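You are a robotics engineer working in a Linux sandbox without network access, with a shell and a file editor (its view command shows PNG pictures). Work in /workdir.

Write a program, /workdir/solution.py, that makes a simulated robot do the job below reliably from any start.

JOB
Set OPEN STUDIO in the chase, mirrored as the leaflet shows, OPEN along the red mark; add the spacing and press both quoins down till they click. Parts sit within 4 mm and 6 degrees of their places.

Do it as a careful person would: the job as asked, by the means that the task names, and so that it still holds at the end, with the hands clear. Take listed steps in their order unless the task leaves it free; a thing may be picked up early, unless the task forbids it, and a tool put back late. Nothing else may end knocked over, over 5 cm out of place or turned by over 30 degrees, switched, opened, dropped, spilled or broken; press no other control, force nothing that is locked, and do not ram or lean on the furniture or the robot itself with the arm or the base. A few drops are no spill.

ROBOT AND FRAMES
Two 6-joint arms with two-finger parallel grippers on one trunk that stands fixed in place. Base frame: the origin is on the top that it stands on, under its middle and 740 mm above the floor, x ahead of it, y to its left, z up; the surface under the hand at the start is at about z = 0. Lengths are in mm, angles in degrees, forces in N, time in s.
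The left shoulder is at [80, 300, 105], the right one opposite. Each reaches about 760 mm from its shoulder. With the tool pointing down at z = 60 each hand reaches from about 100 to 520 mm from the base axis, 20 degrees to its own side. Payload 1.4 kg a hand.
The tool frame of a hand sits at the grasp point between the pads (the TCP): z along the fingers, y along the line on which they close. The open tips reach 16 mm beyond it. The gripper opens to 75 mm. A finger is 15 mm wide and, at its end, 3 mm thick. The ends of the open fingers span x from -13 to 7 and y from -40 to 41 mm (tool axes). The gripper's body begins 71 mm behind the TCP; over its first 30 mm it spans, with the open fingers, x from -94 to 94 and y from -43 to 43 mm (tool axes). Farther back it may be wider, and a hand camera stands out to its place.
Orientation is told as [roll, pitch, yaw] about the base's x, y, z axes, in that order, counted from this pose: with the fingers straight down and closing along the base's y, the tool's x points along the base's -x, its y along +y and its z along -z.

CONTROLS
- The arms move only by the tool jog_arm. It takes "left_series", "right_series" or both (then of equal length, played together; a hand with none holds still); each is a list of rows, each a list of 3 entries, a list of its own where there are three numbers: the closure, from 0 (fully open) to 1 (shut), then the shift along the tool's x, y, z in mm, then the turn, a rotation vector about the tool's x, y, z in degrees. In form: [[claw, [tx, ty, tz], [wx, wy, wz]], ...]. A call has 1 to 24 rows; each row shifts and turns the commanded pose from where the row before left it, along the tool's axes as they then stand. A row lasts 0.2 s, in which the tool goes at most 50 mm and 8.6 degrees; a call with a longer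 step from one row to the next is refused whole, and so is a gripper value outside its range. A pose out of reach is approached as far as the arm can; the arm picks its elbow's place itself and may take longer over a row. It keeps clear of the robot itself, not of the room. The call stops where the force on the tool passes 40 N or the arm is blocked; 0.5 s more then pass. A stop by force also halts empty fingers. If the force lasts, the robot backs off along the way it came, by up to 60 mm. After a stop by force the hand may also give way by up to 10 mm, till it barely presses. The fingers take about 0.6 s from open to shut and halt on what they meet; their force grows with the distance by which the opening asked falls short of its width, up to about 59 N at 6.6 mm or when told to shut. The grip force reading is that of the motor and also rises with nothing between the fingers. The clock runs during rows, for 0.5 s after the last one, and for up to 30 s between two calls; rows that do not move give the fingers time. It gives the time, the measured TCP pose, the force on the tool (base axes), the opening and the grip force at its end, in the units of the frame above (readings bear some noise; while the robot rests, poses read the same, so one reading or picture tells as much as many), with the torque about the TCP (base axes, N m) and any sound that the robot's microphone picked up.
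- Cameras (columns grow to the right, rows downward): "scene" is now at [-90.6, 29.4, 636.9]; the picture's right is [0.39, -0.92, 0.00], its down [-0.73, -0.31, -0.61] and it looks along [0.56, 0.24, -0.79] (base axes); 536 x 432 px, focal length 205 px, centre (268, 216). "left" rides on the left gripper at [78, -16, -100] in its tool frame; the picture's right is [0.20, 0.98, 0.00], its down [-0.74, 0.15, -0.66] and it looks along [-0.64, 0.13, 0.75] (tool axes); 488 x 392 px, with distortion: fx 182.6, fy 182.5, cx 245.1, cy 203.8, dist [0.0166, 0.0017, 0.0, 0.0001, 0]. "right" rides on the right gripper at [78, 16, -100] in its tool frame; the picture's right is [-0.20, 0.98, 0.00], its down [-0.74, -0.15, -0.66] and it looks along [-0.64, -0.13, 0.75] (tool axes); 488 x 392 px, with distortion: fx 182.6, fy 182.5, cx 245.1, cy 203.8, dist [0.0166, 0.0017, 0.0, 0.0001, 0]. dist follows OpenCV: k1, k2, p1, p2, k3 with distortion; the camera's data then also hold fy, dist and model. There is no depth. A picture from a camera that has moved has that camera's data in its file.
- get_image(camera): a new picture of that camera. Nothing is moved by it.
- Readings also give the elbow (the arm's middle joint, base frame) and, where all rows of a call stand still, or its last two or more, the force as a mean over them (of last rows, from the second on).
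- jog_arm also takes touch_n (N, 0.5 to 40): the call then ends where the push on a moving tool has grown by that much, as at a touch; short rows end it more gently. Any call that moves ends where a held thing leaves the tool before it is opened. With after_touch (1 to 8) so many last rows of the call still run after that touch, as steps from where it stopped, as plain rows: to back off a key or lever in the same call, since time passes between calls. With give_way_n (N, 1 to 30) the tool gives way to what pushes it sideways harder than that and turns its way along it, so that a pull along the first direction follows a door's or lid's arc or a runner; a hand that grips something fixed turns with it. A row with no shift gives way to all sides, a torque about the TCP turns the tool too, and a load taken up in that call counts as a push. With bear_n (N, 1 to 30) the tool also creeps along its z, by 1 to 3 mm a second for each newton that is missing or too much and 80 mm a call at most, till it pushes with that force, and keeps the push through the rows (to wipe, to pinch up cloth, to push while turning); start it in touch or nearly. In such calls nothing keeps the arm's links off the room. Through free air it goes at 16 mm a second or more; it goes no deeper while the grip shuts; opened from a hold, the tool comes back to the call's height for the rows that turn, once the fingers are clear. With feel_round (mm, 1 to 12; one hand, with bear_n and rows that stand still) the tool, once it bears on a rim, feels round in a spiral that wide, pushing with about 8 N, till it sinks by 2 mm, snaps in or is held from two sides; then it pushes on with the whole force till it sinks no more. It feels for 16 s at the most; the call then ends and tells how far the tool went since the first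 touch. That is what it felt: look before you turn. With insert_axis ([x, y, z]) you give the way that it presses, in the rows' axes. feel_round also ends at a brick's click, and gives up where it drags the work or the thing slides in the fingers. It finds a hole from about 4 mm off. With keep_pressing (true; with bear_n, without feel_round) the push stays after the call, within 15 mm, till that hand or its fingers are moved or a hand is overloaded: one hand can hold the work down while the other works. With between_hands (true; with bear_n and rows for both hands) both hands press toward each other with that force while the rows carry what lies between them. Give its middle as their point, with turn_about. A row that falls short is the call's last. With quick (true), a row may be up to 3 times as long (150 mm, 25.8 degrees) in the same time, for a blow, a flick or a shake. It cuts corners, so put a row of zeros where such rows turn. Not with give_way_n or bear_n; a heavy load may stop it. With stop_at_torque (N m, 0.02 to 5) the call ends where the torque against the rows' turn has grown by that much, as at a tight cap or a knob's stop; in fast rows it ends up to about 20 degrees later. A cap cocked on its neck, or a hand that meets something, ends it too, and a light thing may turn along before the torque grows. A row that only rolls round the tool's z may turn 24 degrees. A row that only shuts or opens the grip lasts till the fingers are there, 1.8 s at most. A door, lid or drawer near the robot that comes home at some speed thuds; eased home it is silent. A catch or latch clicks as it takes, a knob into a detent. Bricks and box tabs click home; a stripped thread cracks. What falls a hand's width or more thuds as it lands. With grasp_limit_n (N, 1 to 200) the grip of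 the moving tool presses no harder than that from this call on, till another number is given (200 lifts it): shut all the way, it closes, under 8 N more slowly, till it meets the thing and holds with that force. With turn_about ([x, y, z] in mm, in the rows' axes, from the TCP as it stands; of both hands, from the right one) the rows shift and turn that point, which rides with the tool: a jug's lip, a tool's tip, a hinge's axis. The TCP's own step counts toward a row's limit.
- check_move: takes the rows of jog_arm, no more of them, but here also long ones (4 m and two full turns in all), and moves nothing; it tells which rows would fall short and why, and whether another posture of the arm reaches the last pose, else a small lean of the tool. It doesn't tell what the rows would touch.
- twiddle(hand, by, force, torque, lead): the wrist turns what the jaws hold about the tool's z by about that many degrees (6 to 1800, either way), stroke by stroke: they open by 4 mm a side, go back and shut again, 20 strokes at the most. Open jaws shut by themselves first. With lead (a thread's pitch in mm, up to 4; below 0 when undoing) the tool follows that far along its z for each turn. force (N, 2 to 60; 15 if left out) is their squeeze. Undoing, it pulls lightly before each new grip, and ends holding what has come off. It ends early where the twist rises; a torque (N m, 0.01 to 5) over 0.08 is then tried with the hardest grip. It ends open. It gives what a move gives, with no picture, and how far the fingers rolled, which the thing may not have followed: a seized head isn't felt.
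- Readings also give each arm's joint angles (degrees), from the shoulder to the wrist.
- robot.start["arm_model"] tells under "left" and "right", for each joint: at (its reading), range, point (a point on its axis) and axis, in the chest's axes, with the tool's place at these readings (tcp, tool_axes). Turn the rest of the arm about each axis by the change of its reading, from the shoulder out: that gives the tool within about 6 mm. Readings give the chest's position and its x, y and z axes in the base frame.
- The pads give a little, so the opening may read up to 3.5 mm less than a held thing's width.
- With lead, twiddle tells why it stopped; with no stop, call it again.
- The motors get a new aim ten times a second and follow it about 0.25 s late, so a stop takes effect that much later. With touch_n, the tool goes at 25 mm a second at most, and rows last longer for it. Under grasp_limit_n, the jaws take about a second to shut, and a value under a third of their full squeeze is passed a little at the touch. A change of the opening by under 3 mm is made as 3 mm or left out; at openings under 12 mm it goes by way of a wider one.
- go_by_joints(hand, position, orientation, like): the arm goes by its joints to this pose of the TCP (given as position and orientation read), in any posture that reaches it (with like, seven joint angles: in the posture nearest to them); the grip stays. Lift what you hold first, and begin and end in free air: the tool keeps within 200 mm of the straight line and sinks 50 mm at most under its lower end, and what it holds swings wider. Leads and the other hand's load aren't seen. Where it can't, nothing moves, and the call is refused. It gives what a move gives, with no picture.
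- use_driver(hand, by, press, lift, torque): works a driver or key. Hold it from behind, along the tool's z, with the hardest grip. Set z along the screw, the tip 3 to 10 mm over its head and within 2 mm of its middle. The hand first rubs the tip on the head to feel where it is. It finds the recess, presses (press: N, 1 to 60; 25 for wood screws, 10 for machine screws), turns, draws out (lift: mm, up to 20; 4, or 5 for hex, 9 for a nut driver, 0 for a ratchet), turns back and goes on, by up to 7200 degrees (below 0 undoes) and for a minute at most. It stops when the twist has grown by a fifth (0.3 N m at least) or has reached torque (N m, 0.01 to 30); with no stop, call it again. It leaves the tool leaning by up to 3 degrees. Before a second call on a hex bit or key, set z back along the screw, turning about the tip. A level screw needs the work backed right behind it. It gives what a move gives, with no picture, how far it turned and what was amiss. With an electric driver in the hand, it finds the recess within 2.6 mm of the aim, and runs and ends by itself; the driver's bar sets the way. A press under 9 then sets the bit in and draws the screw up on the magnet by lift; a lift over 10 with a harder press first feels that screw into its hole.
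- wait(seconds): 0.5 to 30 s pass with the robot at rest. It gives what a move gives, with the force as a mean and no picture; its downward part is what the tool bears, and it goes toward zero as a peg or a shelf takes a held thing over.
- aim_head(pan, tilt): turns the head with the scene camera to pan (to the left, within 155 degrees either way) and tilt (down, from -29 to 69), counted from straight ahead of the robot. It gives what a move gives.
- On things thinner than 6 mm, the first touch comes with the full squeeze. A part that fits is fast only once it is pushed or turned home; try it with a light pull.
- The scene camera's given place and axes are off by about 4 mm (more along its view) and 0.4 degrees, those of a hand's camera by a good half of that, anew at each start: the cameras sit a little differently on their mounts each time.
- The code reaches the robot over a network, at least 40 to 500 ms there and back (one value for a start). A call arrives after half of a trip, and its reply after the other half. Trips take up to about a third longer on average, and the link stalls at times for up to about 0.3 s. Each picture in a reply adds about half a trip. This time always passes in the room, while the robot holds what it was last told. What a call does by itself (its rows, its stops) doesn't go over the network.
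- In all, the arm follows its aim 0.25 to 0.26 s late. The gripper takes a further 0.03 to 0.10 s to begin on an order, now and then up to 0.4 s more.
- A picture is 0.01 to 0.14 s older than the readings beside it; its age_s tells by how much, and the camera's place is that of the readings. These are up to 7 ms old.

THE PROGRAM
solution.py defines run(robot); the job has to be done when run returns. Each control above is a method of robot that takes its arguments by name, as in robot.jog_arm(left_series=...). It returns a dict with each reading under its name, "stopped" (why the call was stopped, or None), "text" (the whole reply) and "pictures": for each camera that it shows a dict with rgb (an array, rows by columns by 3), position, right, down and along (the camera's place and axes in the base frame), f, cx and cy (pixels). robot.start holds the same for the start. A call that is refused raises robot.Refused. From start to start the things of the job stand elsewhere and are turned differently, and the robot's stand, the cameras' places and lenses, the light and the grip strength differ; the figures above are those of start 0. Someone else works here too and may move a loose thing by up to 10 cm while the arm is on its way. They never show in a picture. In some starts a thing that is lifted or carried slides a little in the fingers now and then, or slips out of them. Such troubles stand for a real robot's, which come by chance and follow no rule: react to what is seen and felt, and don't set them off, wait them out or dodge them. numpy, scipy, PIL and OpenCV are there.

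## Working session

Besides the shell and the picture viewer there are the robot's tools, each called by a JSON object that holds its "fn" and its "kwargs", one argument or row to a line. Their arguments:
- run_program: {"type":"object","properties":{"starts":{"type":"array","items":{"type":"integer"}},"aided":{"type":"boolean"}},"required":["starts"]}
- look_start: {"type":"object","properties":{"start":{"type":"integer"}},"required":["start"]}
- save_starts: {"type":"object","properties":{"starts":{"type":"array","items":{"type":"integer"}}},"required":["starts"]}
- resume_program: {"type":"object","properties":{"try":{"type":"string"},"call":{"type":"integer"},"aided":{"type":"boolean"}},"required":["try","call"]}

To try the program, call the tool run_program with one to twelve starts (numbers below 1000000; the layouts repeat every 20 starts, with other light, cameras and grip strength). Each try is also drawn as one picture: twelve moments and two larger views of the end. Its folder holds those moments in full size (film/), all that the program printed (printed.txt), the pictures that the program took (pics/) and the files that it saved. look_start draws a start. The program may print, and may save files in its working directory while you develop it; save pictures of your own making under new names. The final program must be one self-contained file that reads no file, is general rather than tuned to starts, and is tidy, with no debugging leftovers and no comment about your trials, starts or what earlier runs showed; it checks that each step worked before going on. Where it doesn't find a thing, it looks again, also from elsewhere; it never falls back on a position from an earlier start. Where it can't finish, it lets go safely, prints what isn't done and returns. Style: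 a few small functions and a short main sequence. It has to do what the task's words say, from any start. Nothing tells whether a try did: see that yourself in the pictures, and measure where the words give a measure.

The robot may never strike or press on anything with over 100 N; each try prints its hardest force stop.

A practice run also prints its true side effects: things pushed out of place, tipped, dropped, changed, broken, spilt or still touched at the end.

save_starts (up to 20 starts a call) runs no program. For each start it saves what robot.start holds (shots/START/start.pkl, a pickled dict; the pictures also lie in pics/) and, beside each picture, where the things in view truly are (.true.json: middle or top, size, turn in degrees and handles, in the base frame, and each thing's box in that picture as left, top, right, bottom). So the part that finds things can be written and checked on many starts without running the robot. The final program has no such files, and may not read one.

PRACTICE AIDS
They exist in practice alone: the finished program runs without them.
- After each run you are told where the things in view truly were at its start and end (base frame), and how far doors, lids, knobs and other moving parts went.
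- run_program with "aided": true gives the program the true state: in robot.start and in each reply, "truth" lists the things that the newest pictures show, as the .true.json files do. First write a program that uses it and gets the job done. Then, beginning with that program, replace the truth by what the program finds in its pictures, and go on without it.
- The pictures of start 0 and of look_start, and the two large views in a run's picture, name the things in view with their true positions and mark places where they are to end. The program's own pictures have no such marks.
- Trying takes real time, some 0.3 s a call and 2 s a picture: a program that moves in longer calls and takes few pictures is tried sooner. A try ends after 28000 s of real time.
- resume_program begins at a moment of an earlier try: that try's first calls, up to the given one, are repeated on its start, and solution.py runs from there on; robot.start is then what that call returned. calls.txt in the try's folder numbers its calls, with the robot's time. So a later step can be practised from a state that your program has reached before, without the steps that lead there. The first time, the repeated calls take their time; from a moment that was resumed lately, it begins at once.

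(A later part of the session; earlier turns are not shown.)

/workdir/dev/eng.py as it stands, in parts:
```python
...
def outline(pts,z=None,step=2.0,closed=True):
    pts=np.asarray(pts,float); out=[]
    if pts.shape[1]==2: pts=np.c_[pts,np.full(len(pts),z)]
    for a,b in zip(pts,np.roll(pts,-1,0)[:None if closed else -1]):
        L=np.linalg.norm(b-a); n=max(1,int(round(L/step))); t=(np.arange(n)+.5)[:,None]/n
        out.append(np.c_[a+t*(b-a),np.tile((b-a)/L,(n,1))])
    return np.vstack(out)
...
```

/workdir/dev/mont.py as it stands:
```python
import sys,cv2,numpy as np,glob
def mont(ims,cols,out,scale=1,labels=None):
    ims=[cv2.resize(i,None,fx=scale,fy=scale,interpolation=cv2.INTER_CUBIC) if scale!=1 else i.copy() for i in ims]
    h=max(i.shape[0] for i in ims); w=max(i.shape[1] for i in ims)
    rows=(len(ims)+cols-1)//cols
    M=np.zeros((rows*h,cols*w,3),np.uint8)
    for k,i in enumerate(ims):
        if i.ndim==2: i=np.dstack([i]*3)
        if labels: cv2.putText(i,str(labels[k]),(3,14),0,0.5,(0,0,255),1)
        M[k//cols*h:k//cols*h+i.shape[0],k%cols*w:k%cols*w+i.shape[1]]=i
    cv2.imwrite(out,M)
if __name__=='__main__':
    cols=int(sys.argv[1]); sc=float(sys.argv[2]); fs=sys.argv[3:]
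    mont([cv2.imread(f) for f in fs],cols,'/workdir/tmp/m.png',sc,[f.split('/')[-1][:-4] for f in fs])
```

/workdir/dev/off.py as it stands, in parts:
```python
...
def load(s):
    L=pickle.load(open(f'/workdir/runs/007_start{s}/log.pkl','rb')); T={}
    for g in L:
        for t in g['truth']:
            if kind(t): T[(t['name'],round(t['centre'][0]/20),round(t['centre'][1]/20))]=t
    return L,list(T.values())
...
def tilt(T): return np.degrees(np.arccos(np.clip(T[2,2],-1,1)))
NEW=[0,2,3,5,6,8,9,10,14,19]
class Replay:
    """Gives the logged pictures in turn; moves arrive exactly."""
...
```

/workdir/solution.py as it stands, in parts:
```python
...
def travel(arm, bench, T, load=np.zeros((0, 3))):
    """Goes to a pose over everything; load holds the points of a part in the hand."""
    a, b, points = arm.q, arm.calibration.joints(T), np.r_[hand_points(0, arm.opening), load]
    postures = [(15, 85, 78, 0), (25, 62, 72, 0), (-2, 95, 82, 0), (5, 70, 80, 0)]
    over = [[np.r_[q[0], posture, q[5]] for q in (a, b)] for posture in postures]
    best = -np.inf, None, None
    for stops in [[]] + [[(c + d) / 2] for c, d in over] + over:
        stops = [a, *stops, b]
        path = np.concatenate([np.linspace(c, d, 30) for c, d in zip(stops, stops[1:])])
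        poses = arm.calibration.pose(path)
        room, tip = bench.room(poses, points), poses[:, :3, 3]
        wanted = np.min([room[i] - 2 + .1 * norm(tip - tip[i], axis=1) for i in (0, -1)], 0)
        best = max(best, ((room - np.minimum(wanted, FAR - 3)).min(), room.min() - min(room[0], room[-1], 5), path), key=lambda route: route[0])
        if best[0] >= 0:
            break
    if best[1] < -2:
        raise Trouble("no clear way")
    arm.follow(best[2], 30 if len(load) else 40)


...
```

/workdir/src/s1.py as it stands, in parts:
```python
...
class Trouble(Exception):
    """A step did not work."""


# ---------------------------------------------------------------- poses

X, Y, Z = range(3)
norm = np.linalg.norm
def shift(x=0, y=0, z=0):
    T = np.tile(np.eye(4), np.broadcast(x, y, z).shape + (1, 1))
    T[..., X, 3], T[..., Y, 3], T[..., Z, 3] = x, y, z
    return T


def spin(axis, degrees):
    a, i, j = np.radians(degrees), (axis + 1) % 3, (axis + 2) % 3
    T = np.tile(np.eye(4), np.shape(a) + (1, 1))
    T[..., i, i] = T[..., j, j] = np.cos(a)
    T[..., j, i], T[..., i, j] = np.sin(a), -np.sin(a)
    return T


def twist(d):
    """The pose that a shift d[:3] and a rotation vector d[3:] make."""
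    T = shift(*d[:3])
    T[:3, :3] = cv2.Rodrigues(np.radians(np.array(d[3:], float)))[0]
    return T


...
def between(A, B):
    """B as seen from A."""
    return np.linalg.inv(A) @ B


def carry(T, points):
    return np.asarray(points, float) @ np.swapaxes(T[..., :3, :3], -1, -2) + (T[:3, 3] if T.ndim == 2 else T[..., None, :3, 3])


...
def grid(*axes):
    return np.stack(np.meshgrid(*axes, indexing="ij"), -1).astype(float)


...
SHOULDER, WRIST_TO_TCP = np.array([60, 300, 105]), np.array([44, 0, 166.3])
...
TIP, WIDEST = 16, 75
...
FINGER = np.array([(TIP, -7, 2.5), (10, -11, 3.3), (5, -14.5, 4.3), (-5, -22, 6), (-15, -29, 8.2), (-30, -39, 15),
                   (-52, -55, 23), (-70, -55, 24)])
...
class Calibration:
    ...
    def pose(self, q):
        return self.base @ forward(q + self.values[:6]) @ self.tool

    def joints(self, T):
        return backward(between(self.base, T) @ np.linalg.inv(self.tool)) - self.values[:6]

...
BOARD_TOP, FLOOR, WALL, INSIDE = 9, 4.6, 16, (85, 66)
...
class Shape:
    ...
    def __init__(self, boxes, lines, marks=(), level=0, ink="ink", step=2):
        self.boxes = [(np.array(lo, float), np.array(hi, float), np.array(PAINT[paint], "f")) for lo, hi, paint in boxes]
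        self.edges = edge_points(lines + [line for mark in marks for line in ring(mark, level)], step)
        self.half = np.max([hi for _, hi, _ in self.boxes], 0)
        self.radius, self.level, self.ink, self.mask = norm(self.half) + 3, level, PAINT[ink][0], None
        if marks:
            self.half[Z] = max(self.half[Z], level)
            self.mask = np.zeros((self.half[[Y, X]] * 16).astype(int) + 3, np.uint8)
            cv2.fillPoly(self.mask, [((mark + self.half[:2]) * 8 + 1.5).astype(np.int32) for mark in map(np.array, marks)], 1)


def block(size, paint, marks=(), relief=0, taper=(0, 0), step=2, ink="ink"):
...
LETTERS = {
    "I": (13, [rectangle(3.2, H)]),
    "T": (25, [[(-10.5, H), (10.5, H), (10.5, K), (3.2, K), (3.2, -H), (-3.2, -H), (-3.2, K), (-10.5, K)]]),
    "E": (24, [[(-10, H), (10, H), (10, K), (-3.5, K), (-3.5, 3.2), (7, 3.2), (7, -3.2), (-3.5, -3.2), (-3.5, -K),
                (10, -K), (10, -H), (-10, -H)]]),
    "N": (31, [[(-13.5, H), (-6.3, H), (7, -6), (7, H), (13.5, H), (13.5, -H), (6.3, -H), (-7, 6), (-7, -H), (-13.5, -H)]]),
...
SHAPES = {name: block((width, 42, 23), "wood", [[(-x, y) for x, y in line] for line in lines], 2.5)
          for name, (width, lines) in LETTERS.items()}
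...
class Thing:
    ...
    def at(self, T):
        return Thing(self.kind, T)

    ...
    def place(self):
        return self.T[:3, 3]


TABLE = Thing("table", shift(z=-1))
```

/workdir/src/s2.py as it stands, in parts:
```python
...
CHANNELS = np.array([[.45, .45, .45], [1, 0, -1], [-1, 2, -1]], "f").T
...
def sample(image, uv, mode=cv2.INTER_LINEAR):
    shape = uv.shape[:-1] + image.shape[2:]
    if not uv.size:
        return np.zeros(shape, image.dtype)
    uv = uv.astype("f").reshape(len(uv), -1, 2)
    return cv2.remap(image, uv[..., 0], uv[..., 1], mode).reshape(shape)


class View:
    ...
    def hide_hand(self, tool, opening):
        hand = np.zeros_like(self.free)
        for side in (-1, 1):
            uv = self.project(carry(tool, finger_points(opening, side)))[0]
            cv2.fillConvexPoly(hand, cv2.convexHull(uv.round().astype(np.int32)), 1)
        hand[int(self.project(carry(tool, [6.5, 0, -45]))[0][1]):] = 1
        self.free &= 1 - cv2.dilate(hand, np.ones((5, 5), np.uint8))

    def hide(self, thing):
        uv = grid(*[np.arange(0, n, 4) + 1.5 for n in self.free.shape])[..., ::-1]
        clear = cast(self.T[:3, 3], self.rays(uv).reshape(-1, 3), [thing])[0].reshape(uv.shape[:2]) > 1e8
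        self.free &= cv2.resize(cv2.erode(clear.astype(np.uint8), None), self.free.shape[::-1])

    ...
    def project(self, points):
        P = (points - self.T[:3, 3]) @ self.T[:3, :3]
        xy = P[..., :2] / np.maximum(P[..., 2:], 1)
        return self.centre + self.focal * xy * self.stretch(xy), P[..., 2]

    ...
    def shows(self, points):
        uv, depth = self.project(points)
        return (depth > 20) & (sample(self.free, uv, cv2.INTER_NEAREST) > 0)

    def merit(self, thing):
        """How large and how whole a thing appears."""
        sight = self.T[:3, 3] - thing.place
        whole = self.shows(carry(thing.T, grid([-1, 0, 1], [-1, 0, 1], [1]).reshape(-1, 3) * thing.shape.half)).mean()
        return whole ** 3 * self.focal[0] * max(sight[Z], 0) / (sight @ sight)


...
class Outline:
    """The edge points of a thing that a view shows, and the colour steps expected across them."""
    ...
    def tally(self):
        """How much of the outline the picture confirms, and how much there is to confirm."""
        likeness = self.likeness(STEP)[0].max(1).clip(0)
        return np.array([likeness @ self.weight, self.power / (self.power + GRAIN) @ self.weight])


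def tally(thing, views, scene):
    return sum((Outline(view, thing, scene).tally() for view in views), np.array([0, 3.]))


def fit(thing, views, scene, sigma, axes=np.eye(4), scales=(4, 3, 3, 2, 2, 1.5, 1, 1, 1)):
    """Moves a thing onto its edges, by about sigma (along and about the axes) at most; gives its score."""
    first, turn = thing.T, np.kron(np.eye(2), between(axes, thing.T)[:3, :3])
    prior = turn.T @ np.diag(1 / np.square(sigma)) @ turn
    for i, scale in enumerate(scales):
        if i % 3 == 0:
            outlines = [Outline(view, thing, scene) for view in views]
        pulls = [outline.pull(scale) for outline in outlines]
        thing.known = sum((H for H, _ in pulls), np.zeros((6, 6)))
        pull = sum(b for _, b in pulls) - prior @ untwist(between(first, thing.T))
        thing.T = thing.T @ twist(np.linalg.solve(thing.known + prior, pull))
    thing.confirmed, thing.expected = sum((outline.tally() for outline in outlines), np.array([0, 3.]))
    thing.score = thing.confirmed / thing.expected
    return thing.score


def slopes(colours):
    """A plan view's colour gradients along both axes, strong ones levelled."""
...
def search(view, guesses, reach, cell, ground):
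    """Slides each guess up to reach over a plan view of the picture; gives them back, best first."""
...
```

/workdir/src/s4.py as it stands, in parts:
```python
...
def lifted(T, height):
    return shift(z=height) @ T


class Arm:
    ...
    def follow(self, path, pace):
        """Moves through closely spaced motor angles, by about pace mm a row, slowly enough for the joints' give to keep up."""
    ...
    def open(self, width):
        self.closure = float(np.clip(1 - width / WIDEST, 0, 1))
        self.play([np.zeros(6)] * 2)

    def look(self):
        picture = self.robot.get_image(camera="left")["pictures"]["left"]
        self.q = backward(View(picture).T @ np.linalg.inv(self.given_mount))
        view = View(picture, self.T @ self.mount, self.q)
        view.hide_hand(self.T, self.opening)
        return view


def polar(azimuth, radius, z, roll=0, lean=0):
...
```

View /workdir/tmp/m.png

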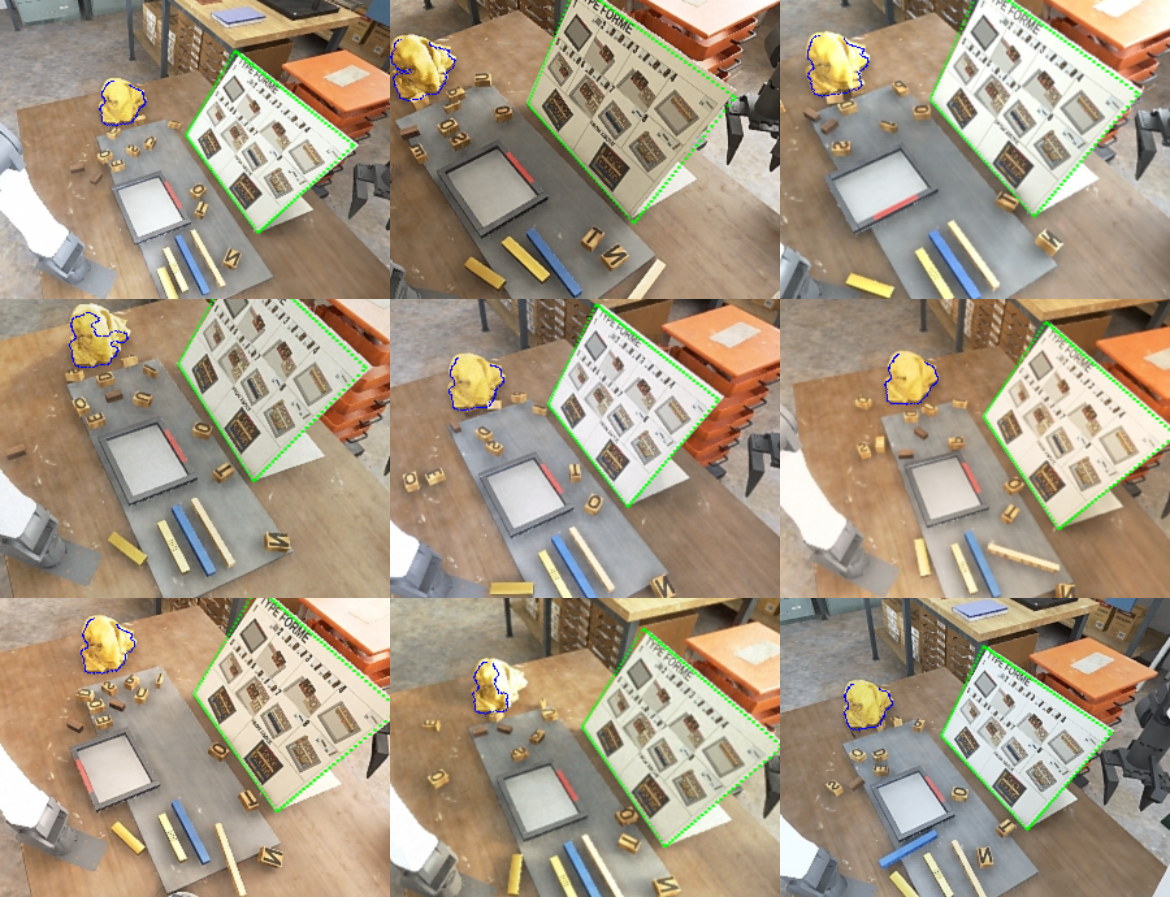

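```bash
cd /workdir; cp -r src src_v1; cat > src/s3.py <<'E'


# ---------------------------------------------------------------- what stands where

# The forme as the leaflet shows it: its parts in the order of setting, and their places in the chase.
FORME = [("blank", 75, 45), ("O", 50, 45), ("P", 21.5, 45), ("E", -4, 45), ("N", -31.5, 45), ("blank", -57, 45),
         ("reglet", 8.5, 17.5), ("S", 72, -10), ("T", 46.5, -10), ("U", 19.5, -10), ("D", -9, -10), ("I", -29.5, -10),
         ("O", -51, -10), ("blue bar", 8.5, -39.5), ("long quoin", 8.5, -57), ("short quoin", -76.5, 17.5)]
LINES = [range(6), [6], range(7, 13), [13]]
QUOINS = ["long quoin", "short quoin"]
BARS = ["reglet", "blue bar"] + QUOINS
CELL, FAR = 4, 25
PLAN = grid(np.arange(-100, 850, CELL), np.arange(-350, 850, CELL), [0])[:, :, 0]
REACH = norm((PLAN - SHOULDER)[..., :2], axis=2)


def local(thing, points):
    return carry(np.linalg.inv(thing.T), points)


def beyond(thing, points):
    """How far points lie outside an upright thing's footprint; below 0 inside it."""
    return (np.abs(local(thing, points)[..., :2]) - thing.shape.half[:2]).max(-1)


def box_gap(points, lo, hi):
    out = np.maximum(lo - points, points - hi)
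    return norm(np.maximum(out, 0), axis=-1) + np.minimum(out.max(-1), 0)


def box_points(lo, hi, step):
    """Points along the edges of a box."""
    points = grid(*[np.linspace(a, b, 2 + int((b - a) / step)) for a, b in zip(lo, hi)]).reshape(-1, 3)
    return points[((points == lo) | (points == hi)).sum(1) > 1]


def corners(thing):
    return carry(thing.T, grid(*[[-1, 1]] * 3).reshape(-1, 3) * thing.shape.half)


def covers(thing, margin):
    """The cells of the plan within a margin of a thing."""
    mask = np.zeros(PLAN.shape[:2], np.uint8)
    hull = cv2.convexHull(((corners(thing) - PLAN[0, 0])[:, [Y, X]] / CELL * 16).astype(np.int32))
    cv2.fillConvexPoly(mask, hull, 1, shift=4)
    cv2.polylines(mask, [hull], True, 1, max(1, round(2 * margin / CELL)), shift=4)
    return mask > 0


def overlap(a, b):
    points = carry(between(b.T, a.T), grid(*[np.linspace(-.8, .8, 5)] * 3).reshape(-1, 3) * a.shape.half)
    return (np.abs(points) < b.shape.half).all(1).mean() > .15


def set_down(kind, x, y, turned, height):
    return Thing(kind, shift(x, y, height + np.abs(turned[Z, :3]) @ SHAPES[kind].half) @ turned)


def levelled(T):
    """The nearest way for a box to rest on one of its faces, and the angle to it."""
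    up = T[:3, np.abs(T[Z, :3]).argmax()]
    up = up * np.sign(up[Z])
    angle, axis = np.degrees(np.arccos(min(up[Z], 1))), np.cross(up, (0, 0, 1))
    return twist(np.r_[0, 0, 0, axis * angle / (norm(axis) + 1e-12)]) @ shift(*-T[:3, 3]) @ T, angle


class Bench:
    """The furniture, the loose parts, and the parts that are set, by their number in the forme."""

    def __init__(self, robot):
        self.board = self.chase = self.leaflet = None
        self.loose, self.forme, self.clicked, self.heap = [], {}, set(), np.zeros(PLAN.shape[:2])
        right = np.linspace(SHOULDER * (1, -1, 1), robot.start["right_position"], 6)
        self.posts = [(0, 0, 60, 90), (0, 0, 35, 700), (*SHOULDER[:2], 62, 400)] + [(x, y, 100, 420) for x, y, _ in right]

    def scene(self):
        return [*self.loose, *self.forme.values(), self.chase, self.board, TABLE]

    def missing(self):
        return Counter(kind for kind, _, _ in FORME) - Counter(thing.kind for thing in self.scene())

    def ground(self, points):
        """The height of the table, the board or the chase's floor under points."""
        inside = (np.abs(local(self.chase, points)[..., :2]) < INSIDE).all(-1)
        return np.where(inside, self.chase.place[Z] + FLOOR, BOARD_TOP * (beyond(self.board, points) < 0))

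    def move_chase(self, T):
        for part in self.forme.values():
            part.T = T @ between(self.chase.T, part.T)
        self.chase.T = T

    def room(self, poses, points, but=None):
        """The gap, up to FAR, between any thing and points that ride on each of the poses."""
        if len(poses) > 1000:
            return np.concatenate([self.room(some, points, but) for some in np.array_split(poses, 2)])
        P = carry(poses, points)
        cells = np.clip((P[..., :2] - PLAN[0, 0, :2]) / CELL + .5, 0, np.array(self.heap.shape) - 1).astype(int)
        gaps = np.minimum(P[..., Z] - self.heap[cells[..., X], cells[..., Y]], FAR)
        for x, y, radius, height in self.posts:
            if (np.hypot(poses[:, X, 3] - x, poses[:, Y, 3] - y) < radius + 250).any():
                gaps = np.minimum(gaps, np.maximum(np.hypot(P[..., X] - x, P[..., Y] - y) - radius, P[..., Z] - height))
        gaps = np.minimum(gaps, box_gap(local(self.leaflet, P), (-216, -7, -160), (216, 60, 154)))
        things = [thing for thing in self.scene()[:-1] if thing is not but]
        low = P[..., Z] < max(corners(thing)[:, Z].max() for thing in things) + FAR
        P, low_gaps = P[low], gaps[low]
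        for thing in things:
            near = np.flatnonzero(np.abs(P[:, X] - thing.place[X]) < thing.shape.radius + FAR)
            near = near[np.abs(P[near, Y] - thing.place[Y]) < thing.shape.radius + FAR]
            for lo, hi in thing.shape.solids:
                low_gaps[near] = np.minimum(low_gaps[near], box_gap(local(thing, P[near]), lo, hi))
        gaps[low] = low_gaps
        return gaps.min(-1)


# ---------------------------------------------------------------- finding the things in pictures

def best_views(thing, views, count=3):
    merits = np.array([view.merit(thing) for view in views])
    return [views[i] for i in np.argsort(-merits)[:count] if merits[i] >= merits.max() / 4]


def refit(part, views, bench):
    """Fits a loose part freely, then again as resting flat if it nearly does."""
    fit(part, views, bench.scene(), (6, 6, 2.5, 6, 6, 8))
    turned, angle = levelled(part.T)
    flat = set_down(part.kind, *part.place[:2], turned, bench.ground(part.place))
    part.flat = angle < (9 if part.kind not in BARS or abs(turned[Z, X]) > .5 else 3.5) and abs(flat.place[Z] - part.place[Z]) < 4
    if part.flat or np.ptp(bench.ground(corners(part))) == 0 and beyond(bench.chase, corners(part)).min() > 3:
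        flat.flat = True
        if fit(flat, views, bench.scene(), (3, 3, .1, .2, .2, 4), scales=(3, 2, 2, 1.5, 1, 1)) > part.score - .1 or part.flat:
            return flat
    return part


def worth(part):
    """How much speaks for a part: the outline that the pictures confirm, and resting as parts mostly do."""
    upright = abs(part.T[Z, Z]) > .7 if part.shape.mask is None else part.T[Z, Z] > .7
    return part.confirmed - part.expected * (.4 + .03 * (not upright) + .02 * (not part.flat))


def likeliest(options, views, bench):
    """The best of several fitted parts, those at the same place judged by the same views."""
    best = max(options, key=worth)
    rivals, views = [part for part in options if overlap(part, best)], best_views(best, views)
    for part in rivals:
        judge(part, [Outline(view, part, bench.scene()) for view in views])
    return max(rivals, key=worth)


def faces(kind, upright):
    axis, plain = X if kind in BARS else Y, SHAPES[kind].mask is None
    return [np.eye(4)] if upright else [spin(axis, 90)] + [spin(axis, -90), spin(axis, 180)] * (not plain) + [spin(X, 90)] * (kind not in BARS)


def guesses(kinds, spot, bench, upright):
    """The ways in which parts may stand, or else lie, at a spot; near the board's edge they may lean on it."""
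    board = bench.board
    u, v, _ = local(board, spot)
    outward = (0, np.sign(u), 0) if abs(u) - board.shape.half[X] > abs(v) - board.shape.half[Y] else (-np.sign(v), 0, 0)
    lean = twist(np.r_[0, 0, 0, 22 * board.T[:3, :3] @ outward])
    for kind in kinds:
        yaws = range(0, 180, 5) if kind in BARS else range(0, 360 if kind in LETTERS else 180, 15)
        for face, yaw in itertools.product(faces(kind, upright), yaws):
            yield set_down(kind, *spot[:2], spin(Z, yaw) @ face, bench.ground(spot))
            if -12 < beyond(board, spot) < 32 and kind not in BARS:
                yield set_down(kind, *spot[:2], lean @ spin(Z, yaw) @ face, 0)


def sure(part):
    return part.score > .68 and part.kind in LETTERS and part.T[Z, Z] > .7


def identify(kinds, spot, views, bench):
    """The part of one of these kinds that best explains the pictures near a spot."""
    paint, tried = "board" if bench.ground(spot) else "table", []
    for bars, upright in ((False, True), (True, True), (True, False), (False, False)):
        options, picked = list(guesses([kind for kind in kinds if (kind in BARS) == bars], spot, bench, upright)), []
        if options and not any(sure(part) and part.kind != "I" for part in tried):
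            view = max(views, key=lambda view: sum(view.merit(option) for option in options[:36:9]))
            for option in search(view, options, *((65, 2.6) if bars else (22, 1.7)), paint)[:40]:
                if len(picked) < 4 and not any(p.kind == option.kind and norm(p.T[:3, :3] - option.T[:3, :3]) < .8 for p in picked):
                    picked.append(option)
            tried += [refit(option, best_views(option, views), bench) for option in picked]
    return likeliest(tried, views, bench)


def lookalikes(part, kinds):
    """The parts that would fill nearly the same space as this one."""
    axis, up = X if part.kind in BARS else Y, np.abs(part.T[Z, :3]).argmax()
    below = part.T[:3, up] * np.sign(-part.T[Z, up])
    for kind in kinds:
        marked = SHAPES[kind].mask is not None
        for roll, flip in itertools.product(range(0, 360 if marked else 180, 90), (0, 180)[:1 + (kind in LETTERS)]):
            turn = spin(axis, roll) @ spin(Z, flip)
            change = np.abs(turn[:3, :3]) @ SHAPES[kind].half - part.shape.half
            if np.abs(change).max() < 6:
                yield Thing(kind, shift(*-below * change[up]) @ part.T @ turn)


def colour_map(views, bench):
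    """Lightness, warmth and yellowness over the plan, as they stand out from their surroundings."""
    points = PLAN + np.multiply.outer(bench.ground(PLAN) + 11, (0, 0, 1))
    total, weights = 0, 1e-20
    for view in views:
        sight = view.T[:3, 3] - points
        sharp = view.shows(points) * (view.focal[0] * sight[..., Z] / (sight * sight).sum(-1))
        weight = (sharp * (sharp > .25))[..., None] ** 2
        total, weights = total + weight * (np.log(sample(view.rgb, view.project(points)[0]) + 8) @ CHANNELS), weights + weight
    seen = weights[..., 0] > 1e-9
    colours = total / weights
    colours = np.where(seen[..., None], colours - np.median(colours[seen], 0), 0) * (100, 150, 500)
    around = cv2.medianBlur(np.clip(colours + 128, 0, 255).astype(np.uint8), 31) - 128.
    return cv2.GaussianBlur((colours - around) / (100, 150, 500) * seen[..., None], (0, 0), 1.3)


def outline_map(kind, views, bench):
    """Where over the plan the outline of a small plain part shows best, tile by tile."""
    clue = np.zeros(PLAN.shape[:2])
    for spot in PLAN[::20, ::20].reshape(-1, 3):
        options = [set_down(kind, *spot[:2], spin(Z, yaw), bench.ground(spot)) for yaw in range(0, 180, 20)]
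        if beyond(bench.board, spot) < 220:
            for view in [view for view in best_views(options[0], views, 2) if view.merit(options[0]) > .2]:
                part = search(view, options, 50, 2, "board" if bench.ground(spot) else "table")[0]
                cells = covers(part, 0)
                clue[cells] = np.maximum(clue[cells], part.score / .15 - norm(PLAN[cells] - part.place, axis=1) / 100)
    return clue


def peaks(clue, found):
    """The spots of the plan where a clue is strongest, away from the parts found so far."""
    for _ in range(24):
        for part in found:
            clue[covers(part, 8)] = 0
        if clue.max() < 1:
            break
        spot = PLAN[np.unravel_index(clue.argmax(), clue.shape)]
        clue[norm(PLAN - spot, axis=2) < 18] = 0
        yield spot


def find_parts(views, bench):
    """Candidates for the missing parts, best first, from wherever their colours or outlines stand out."""
    light, warm, yellow = np.moveaxis(colour_map(views, bench), -1, 0)
    free = (bench.heap < 5) & (REACH < 680) & (REACH > 90) & (norm(PLAN, axis=2) > 70) & (beyond(bench.board, PLAN) < 220)
    free &= ~covers(bench.leaflet, 8) & (covers(bench.chase, 8) <= bool(bench.forme))
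    known, found = bench.scene()[:-3], []
    for group, clue in [(["blue bar"], -warm / .25), ([*LETTERS, *QUOINS, "reglet"], yellow / .06),
                        (["reglet", *QUOINS], light / .25), (["blank"], None)]:
        wanted = Counter({kind: count for kind, count in bench.missing().items() if kind in group})
        if wanted:
            for spot in peaks(free * (outline_map("blank", views, bench) if clue is None else clue), Chain(known, found)):
                kinds = list(wanted - Counter(part.kind for part in found if part.score > .75 or sure(part)))
                if not kinds or sum(part.kind in group and part.score > .65 for part in found) >= wanted.total():
                    break
                part = identify(kinds, spot, views, bench)
                rivals = [other for other in known + found if overlap(part, other) or overlap(other, part)]
                if part.score > .5 and not set(rivals) & set(known) and worth(part) > sum(map(worth, rivals)):
                    found[:] = [other for other in found if other not in rivals] + [part]
    return sorted(found, key=lambda part: -part.score - sure(part))


def find_chase(view, board, spot, reach):
    chase = search(view, [Thing("chase", shift(*spot[:2], BOARD_TOP) @ spin(Z, a)) for a in range(0, 360, 6)], reach, 5, "board")[0]
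    fit(chase, [view], [board, TABLE], (10, 10, .5, 1, 1, 5))
    return chase


def find_board(view):
    """The board, with its y axis pointing away from the arm."""
    middle = view.T[:3, 3] - view.T[:3, Z] * view.T[Z, 3] / view.T[Z, Z]
    board = search(view, [set_down("board", *middle[:2], spin(Z, a), 0) for a in range(0, 180, 4)], 250, 8, "table")[0]
    fit(board, [view], [TABLE], (15, 15, .1, .1, .1, 5))
    return board.at(board.T @ spin(Z, 180 * (board.T[:3, Y] @ (board.place - SHOULDER) < 0)))


def find_leaflet(view, board):
    """The leaflet, which leans behind the board."""
    leaflet = Thing("leaflet", board.T @ shift(0, 260, 131) @ spin(X, -25.5))
    for reach in (150, 60, 30):
        middle = shift(*leaflet.place)
        leaflet = search(view, [leaflet.at(middle @ spin(Z, a) @ between(middle, leaflet.T)) for a in np.linspace(-.1, .1, 9) * reach], reach, 6, "table")[0]
    fit(leaflet, [view], [board, TABLE], (15, 15, .1, .1, .1, 4))
    return leaflet


def find_heaps(view):
    """Heights over the plan for large yellow heaps such as a rag."""
    rgb = sample(view.rgb, view.project(PLAN + (0, 0, 8))[0])
    yellow = np.log(rgb + 8) @ CHANNELS[:, 2]
    yellow = (yellow - np.median(yellow)) * view.shows(PLAN)
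    disc = lambda mm: cv2.getStructuringElement(cv2.MORPH_ELLIPSE, (mm // CELL | 1,) * 2)
    mask = (yellow > .24) | (yellow > .05) & (rgb[..., 0] > 245)
    mask = cv2.morphologyEx(mask.astype(np.uint8), cv2.MORPH_CLOSE, disc(12))
    core = cv2.erode(mask, disc(60)) & (cv2.blur(yellow.astype("f"), (15, 15)) > .24)
    mask = cv2.morphologyEx(mask & cv2.dilate(core, disc(170)), cv2.MORPH_OPEN, disc(36))
    for contour in cv2.findContours(mask, cv2.RETR_EXTERNAL, cv2.CHAIN_APPROX_SIMPLE)[0]:
        cv2.fillConvexPoly(mask, cv2.convexHull(contour), 1)
    return np.minimum(1.3 * CELL * cv2.distanceTransform(mask, cv2.DIST_L2, 3), 80)
E
python - <<'E'
def sub(f,a,b):
    s=open(f).read(); assert s.count(a)==1,(f,a,s.count(a)); open(f,'w').write(s.replace(a,b))
sub('src/s3.py','''    known, found = bench.scene()[:-3], []
''','''    known, found = bench.scene()[:-3], []
    for part in known:
        free &= ~covers(part, 8)
''')
sub('src/s3.py','Chain(known, found)','found')
sub('src/s1.py','''1.5).astype(np.int32) for mark in map(np.array, marks)], 1)
''','''1.5).astype(np.int32) for mark in map(np.array, marks)], 1)
        self.solids = [(lo, hi) for lo, hi, _ in self.boxes] if len(boxes) > 2 else [(-self.half, self.half)]
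''')
sub('src/s2.py','''def tally(thing, views, scene):
    return sum((Outline(view, thing, scene).tally() for view in views), np.array([0, 3.]))
''','''def judge(thing, outlines):
    thing.confirmed, thing.expected = sum((outline.tally() for outline in outlines), np.array([0, 3.]))
    thing.score = thing.confirmed / thing.expected
    return thing.score
''')
sub('src/s2.py','''    thing.confirmed, thing.expected = sum((outline.tally() for outline in outlines), np.array([0, 3.]))
    thing.score = thing.confirmed / thing.expected
    return thing.score


def slopes''','''    return judge(thing, outlines)


def slopes''')
E
cat > src/s5.py <<'E'


# ---------------------------------------------------------------- keeping clear of things

BODY = np.r_[box_points((-92, -45, -52), (7, 45, -51), 12)[::2], box_points((-90, -45, -250), (0, 45, -100), 50),
             box_points((72, -30, -122), (97, -2, -99), 15)]
HOVER = 30


def hand_points(inner, outer):
    """Points of the hand, with the room that its fingers take between two openings."""
    levels = np.array([16, 13, 10, 6, 2, -3, -9, -16, -24, -33, -43])
    backs, thicks = (np.interp(-levels, -FINGER[:, 0], FINGER[:, i]) for i in (1, 2))
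    return np.r_[BODY, [(x, side * y, z) for z, back, thick in zip(levels, backs, thicks) for side in (-1, 1)
                        for x in np.linspace(back, 6.5, 4) for y in (inner / 2, outer / 2 + thick)]]


def hover(T):
    """The pose from which the tool comes in to T."""
    return lifted(T, HOVER) @ shift(z=-HOVER)


def strain(arm, *poses):
    """A cost for poses near the limits of the arm; infinite out of reach."""
    slack = np.min([arm.calibration.slack(T) for T in poses], 0)
    return np.where(slack > 1.5, np.maximum(16 - slack, 0) ** 2 / 100, np.inf)


def travel(arm, bench, T, load=np.zeros((0, 3))):
    """Goes to a pose over everything; load holds the points of a part in the hand."""
    a, b, points = arm.q, arm.calibration.joints(T), np.r_[hand_points(0, arm.opening), load]
    postures = [(15, 85, 78, 0), (25, 62, 72, 0), (-2, 95, 82, 0), (5, 70, 80, 0)]
    over = [[np.r_[max(q[0], least), posture, q[5]] for q in (a, b)] for least in (-180, -55) for posture in postures]
    best = -np.inf, None, None
    for stops in [[]] + [[(a + b) / 2 - (0, rise, 0, 0, 0, 0)] for rise in (4, 8)] + [[(c + d) / 2] for c, d in over] + over:
        stops = [a, *stops, b]
        path = np.concatenate([np.linspace(c, d, 30) for c, d in zip(stops, stops[1:])])
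        poses = arm.calibration.pose(path)
        room, tip = bench.room(poses, points), poses[:, :3, 3]
        wanted = np.min([room[i] - 2 + .1 * norm(tip - tip[i], axis=1) for i in (0, -1)], 0)
        best = max(best, ((room - np.minimum(wanted, FAR - 3)).min(), room.min() - min(room[0], room[-1], 5), path), key=lambda route: route[0])
        if best[0] >= 0:
            break
    if best[1] < -2:
        raise Trouble("no clear way")
    arm.follow(best[2], 30 if len(load) else 40)


def look_at(arm, bench, target, distance, side=(0, 0, 0)):
    """Takes a picture of a point from above or from a side; gives a list of it, empty where the hand can't get there."""
    yaw, pitch, roll = grid(range(0, 360, 15), range(-45, 31, 15), range(-30, 31, 15)).reshape(-1, 3).T
    poses = shift(*target) @ spin(Z, yaw) @ spin(Y, 180 + pitch) @ spin(X, roll) @ shift(*-carry(arm.mount, distance * np.array([0, -.36, .93])))
    sight, wish = ((poses @ arm.mount)[:, :3, 3] - target) / distance, np.add(side, (0, 0, 1))
    cost = strain(arm, poses) + 8 * (1 - sight @ wish / norm(wish)) + (pitch ** 2 + roll ** 2) / 2500
    cost += np.abs(arm.calibration.joints(poses) - arm.q).max(1) / 200
    cost[bench.room(poses, hand_points(0, WIDEST)) < FAR - 5] = np.inf
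    try:
        if cost.min() < 10:
            travel(arm, bench, poses[cost.argmin()])
            return [arm.look(bench.leaflet)]
    except NoWay:
        pass
    return []
E
python - <<'E'
def sub(f,a,b):
    s=open(f).read(); assert s.count(a)==1,(f,a,s.count(a)); open(f,'w').write(s.replace(a,b))
sub('src/s5.py','raise Trouble("no clear way")','raise NoWay("no clear way")')
sub('src/s1.py','''    """A step did not work."""
''','''    """A step did not work."""


class NoWay(Trouble):
    """The hand can't get to a pose without touching something."""
''')
sub('src/s4.py','def look(self):','def look(self, *screens):')
sub('src/s4.py','''        view.hide_hand(self.T, self.opening)
''','''        view.hide_hand(self.T, self.opening)
        for thing in screens:
            view.hide(thing)
''')
E
cat > tmp/d2.py <<'E'
exec(open('/workdir/dev/off.py').read())
def job(s):
    arm,b0,ov,views,T=pickle.load(open(f'tmp/cal{s}.pkl','rb')); t0=time.time()
    bench=Bench(Replay(s)); bench.chase=chase=b0.chase.at(b0.chase.T); bench.board=board=b0.board.at(b0.board.T)
    bench.leaflet=leaf=find_leaflet(ov,board); bench.heap=find_heaps(ov)
    fit(leaf,[ov]+views,[board,TABLE],(20,20,3,3,.1,4),scales=(12,12,8,8,6,4,3,2,2))
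    for v in views: v.hide(leaf)
    P=find_parts(views,bench)
    G=shift(361,177,4.5)@spin(Z,-135)@np.linalg.inv(board.T); o=''; used=[]; good=[]
    for t in T:
        if kind(t)=='chase': continue
        p=min(P,key=lambda p:norm(carry(G,p.place)-t['centre'])); e=carry(G,p.place)-t['centre']
        if norm(e)>20: o+=' MISS:%s%s t%d'%(kind(t),t['centre'],t['tilt']); continue
        used.append(p); tl=min(tilt(p.T),180-tilt(p.T)) if p.shape.mask is None else tilt(p.T); tt=min(t['tilt'],180-t['tilt']) if p.shape.mask is None else t['tilt']
        if kind(t)!=p.kind or norm(e)>5 or abs(tl-tt)>8: o+=' %s as %s:%d e%s t%d/%d;'%(kind(t),p.kind,p.score*100,e.round().astype(int),tilt(p.T),t['tilt'])
        else: good.append(p.score)
    o+=''.join(' FALSE:%s:%d%s'%(p.kind,p.score*100,p.place.round().astype(int)) for p in P if p not in used)
    print(s,'%.0fs'%(time.time()-t0),'good',len(good),'min %.2f'%min(good),o,flush=True)
    pickle.dump(P,open(f'tmp/parts{s}.pkl','wb'))
if __name__=='__main__':
    with Pool(2) as p: p.map(job,[int(a) for a in sys.argv[1:]] or NEW,1)
E
python tmp/d2.py
```

```text
2 57s good 15 min 0.55  D as N:57 e[-1  2  2] t89/90; FALSE:blank:68[701 315   9] FALSE:reglet:53[614 503   7]
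0 90s good 14 min 0.71  P as E:70 e[ 3  1 -2] t179/90; MISS:short quoin[107.0, 79.0, 17.0] t90 FALSE:I:57[595 483   7] FALSE:short quoin:55[639 556   5]
3 69s good 14 min 0.52  U as E:54 e[ 2  3 -3] t179/90; FALSE:short quoin:84[102 186   8] FALSE:reglet:57[622 534   7]
5 98s good 15 min 0.65  FALSE:I:59[590 531  11] FALSE:short quoin:55[119 160  11] FALSE:I:50[667 582   6]
6 77s good 14 min 0.58  blank as I:59 e[ 4  3 -4] t90/90; FALSE:short quoin:68[110 151  12] FALSE:I:61[596 533  11] FALSE:reglet:54[632 540   6]
9 51s good 14 min 0.74  reglet as reglet:84 e[0 1 2] t107/0; FALSE:short quoin:73[114 170   8] FALSE:I:52[589 528  11] FALSE:reglet:51[626 536   7]
8 102s good 13 min 0.69  E as U:65 e[ 0 -1 -2] t91/90; MISS:long quoin[149.0, 77.0, 20.0] t0 FALSE:short quoin:73[137 172   8] FALSE:I:61[592 527  12] FALSE:reglet:56[134  62  18] FALSE:I:53[595 486  11] FALSE:short quoin:50[643 561   8]
14 52s good 15 min 0.70  FALSE:short quoin:75[112 144   8] FALSE:reglet:53[633 538   7]
10 90s good 16 min 0.61  FALSE:I:50[679 573   6]
19 50s good 15 min 0.69  FALSE:short quoin:81[161 153  17] FALSE:reglet:53[632 532   7]
```

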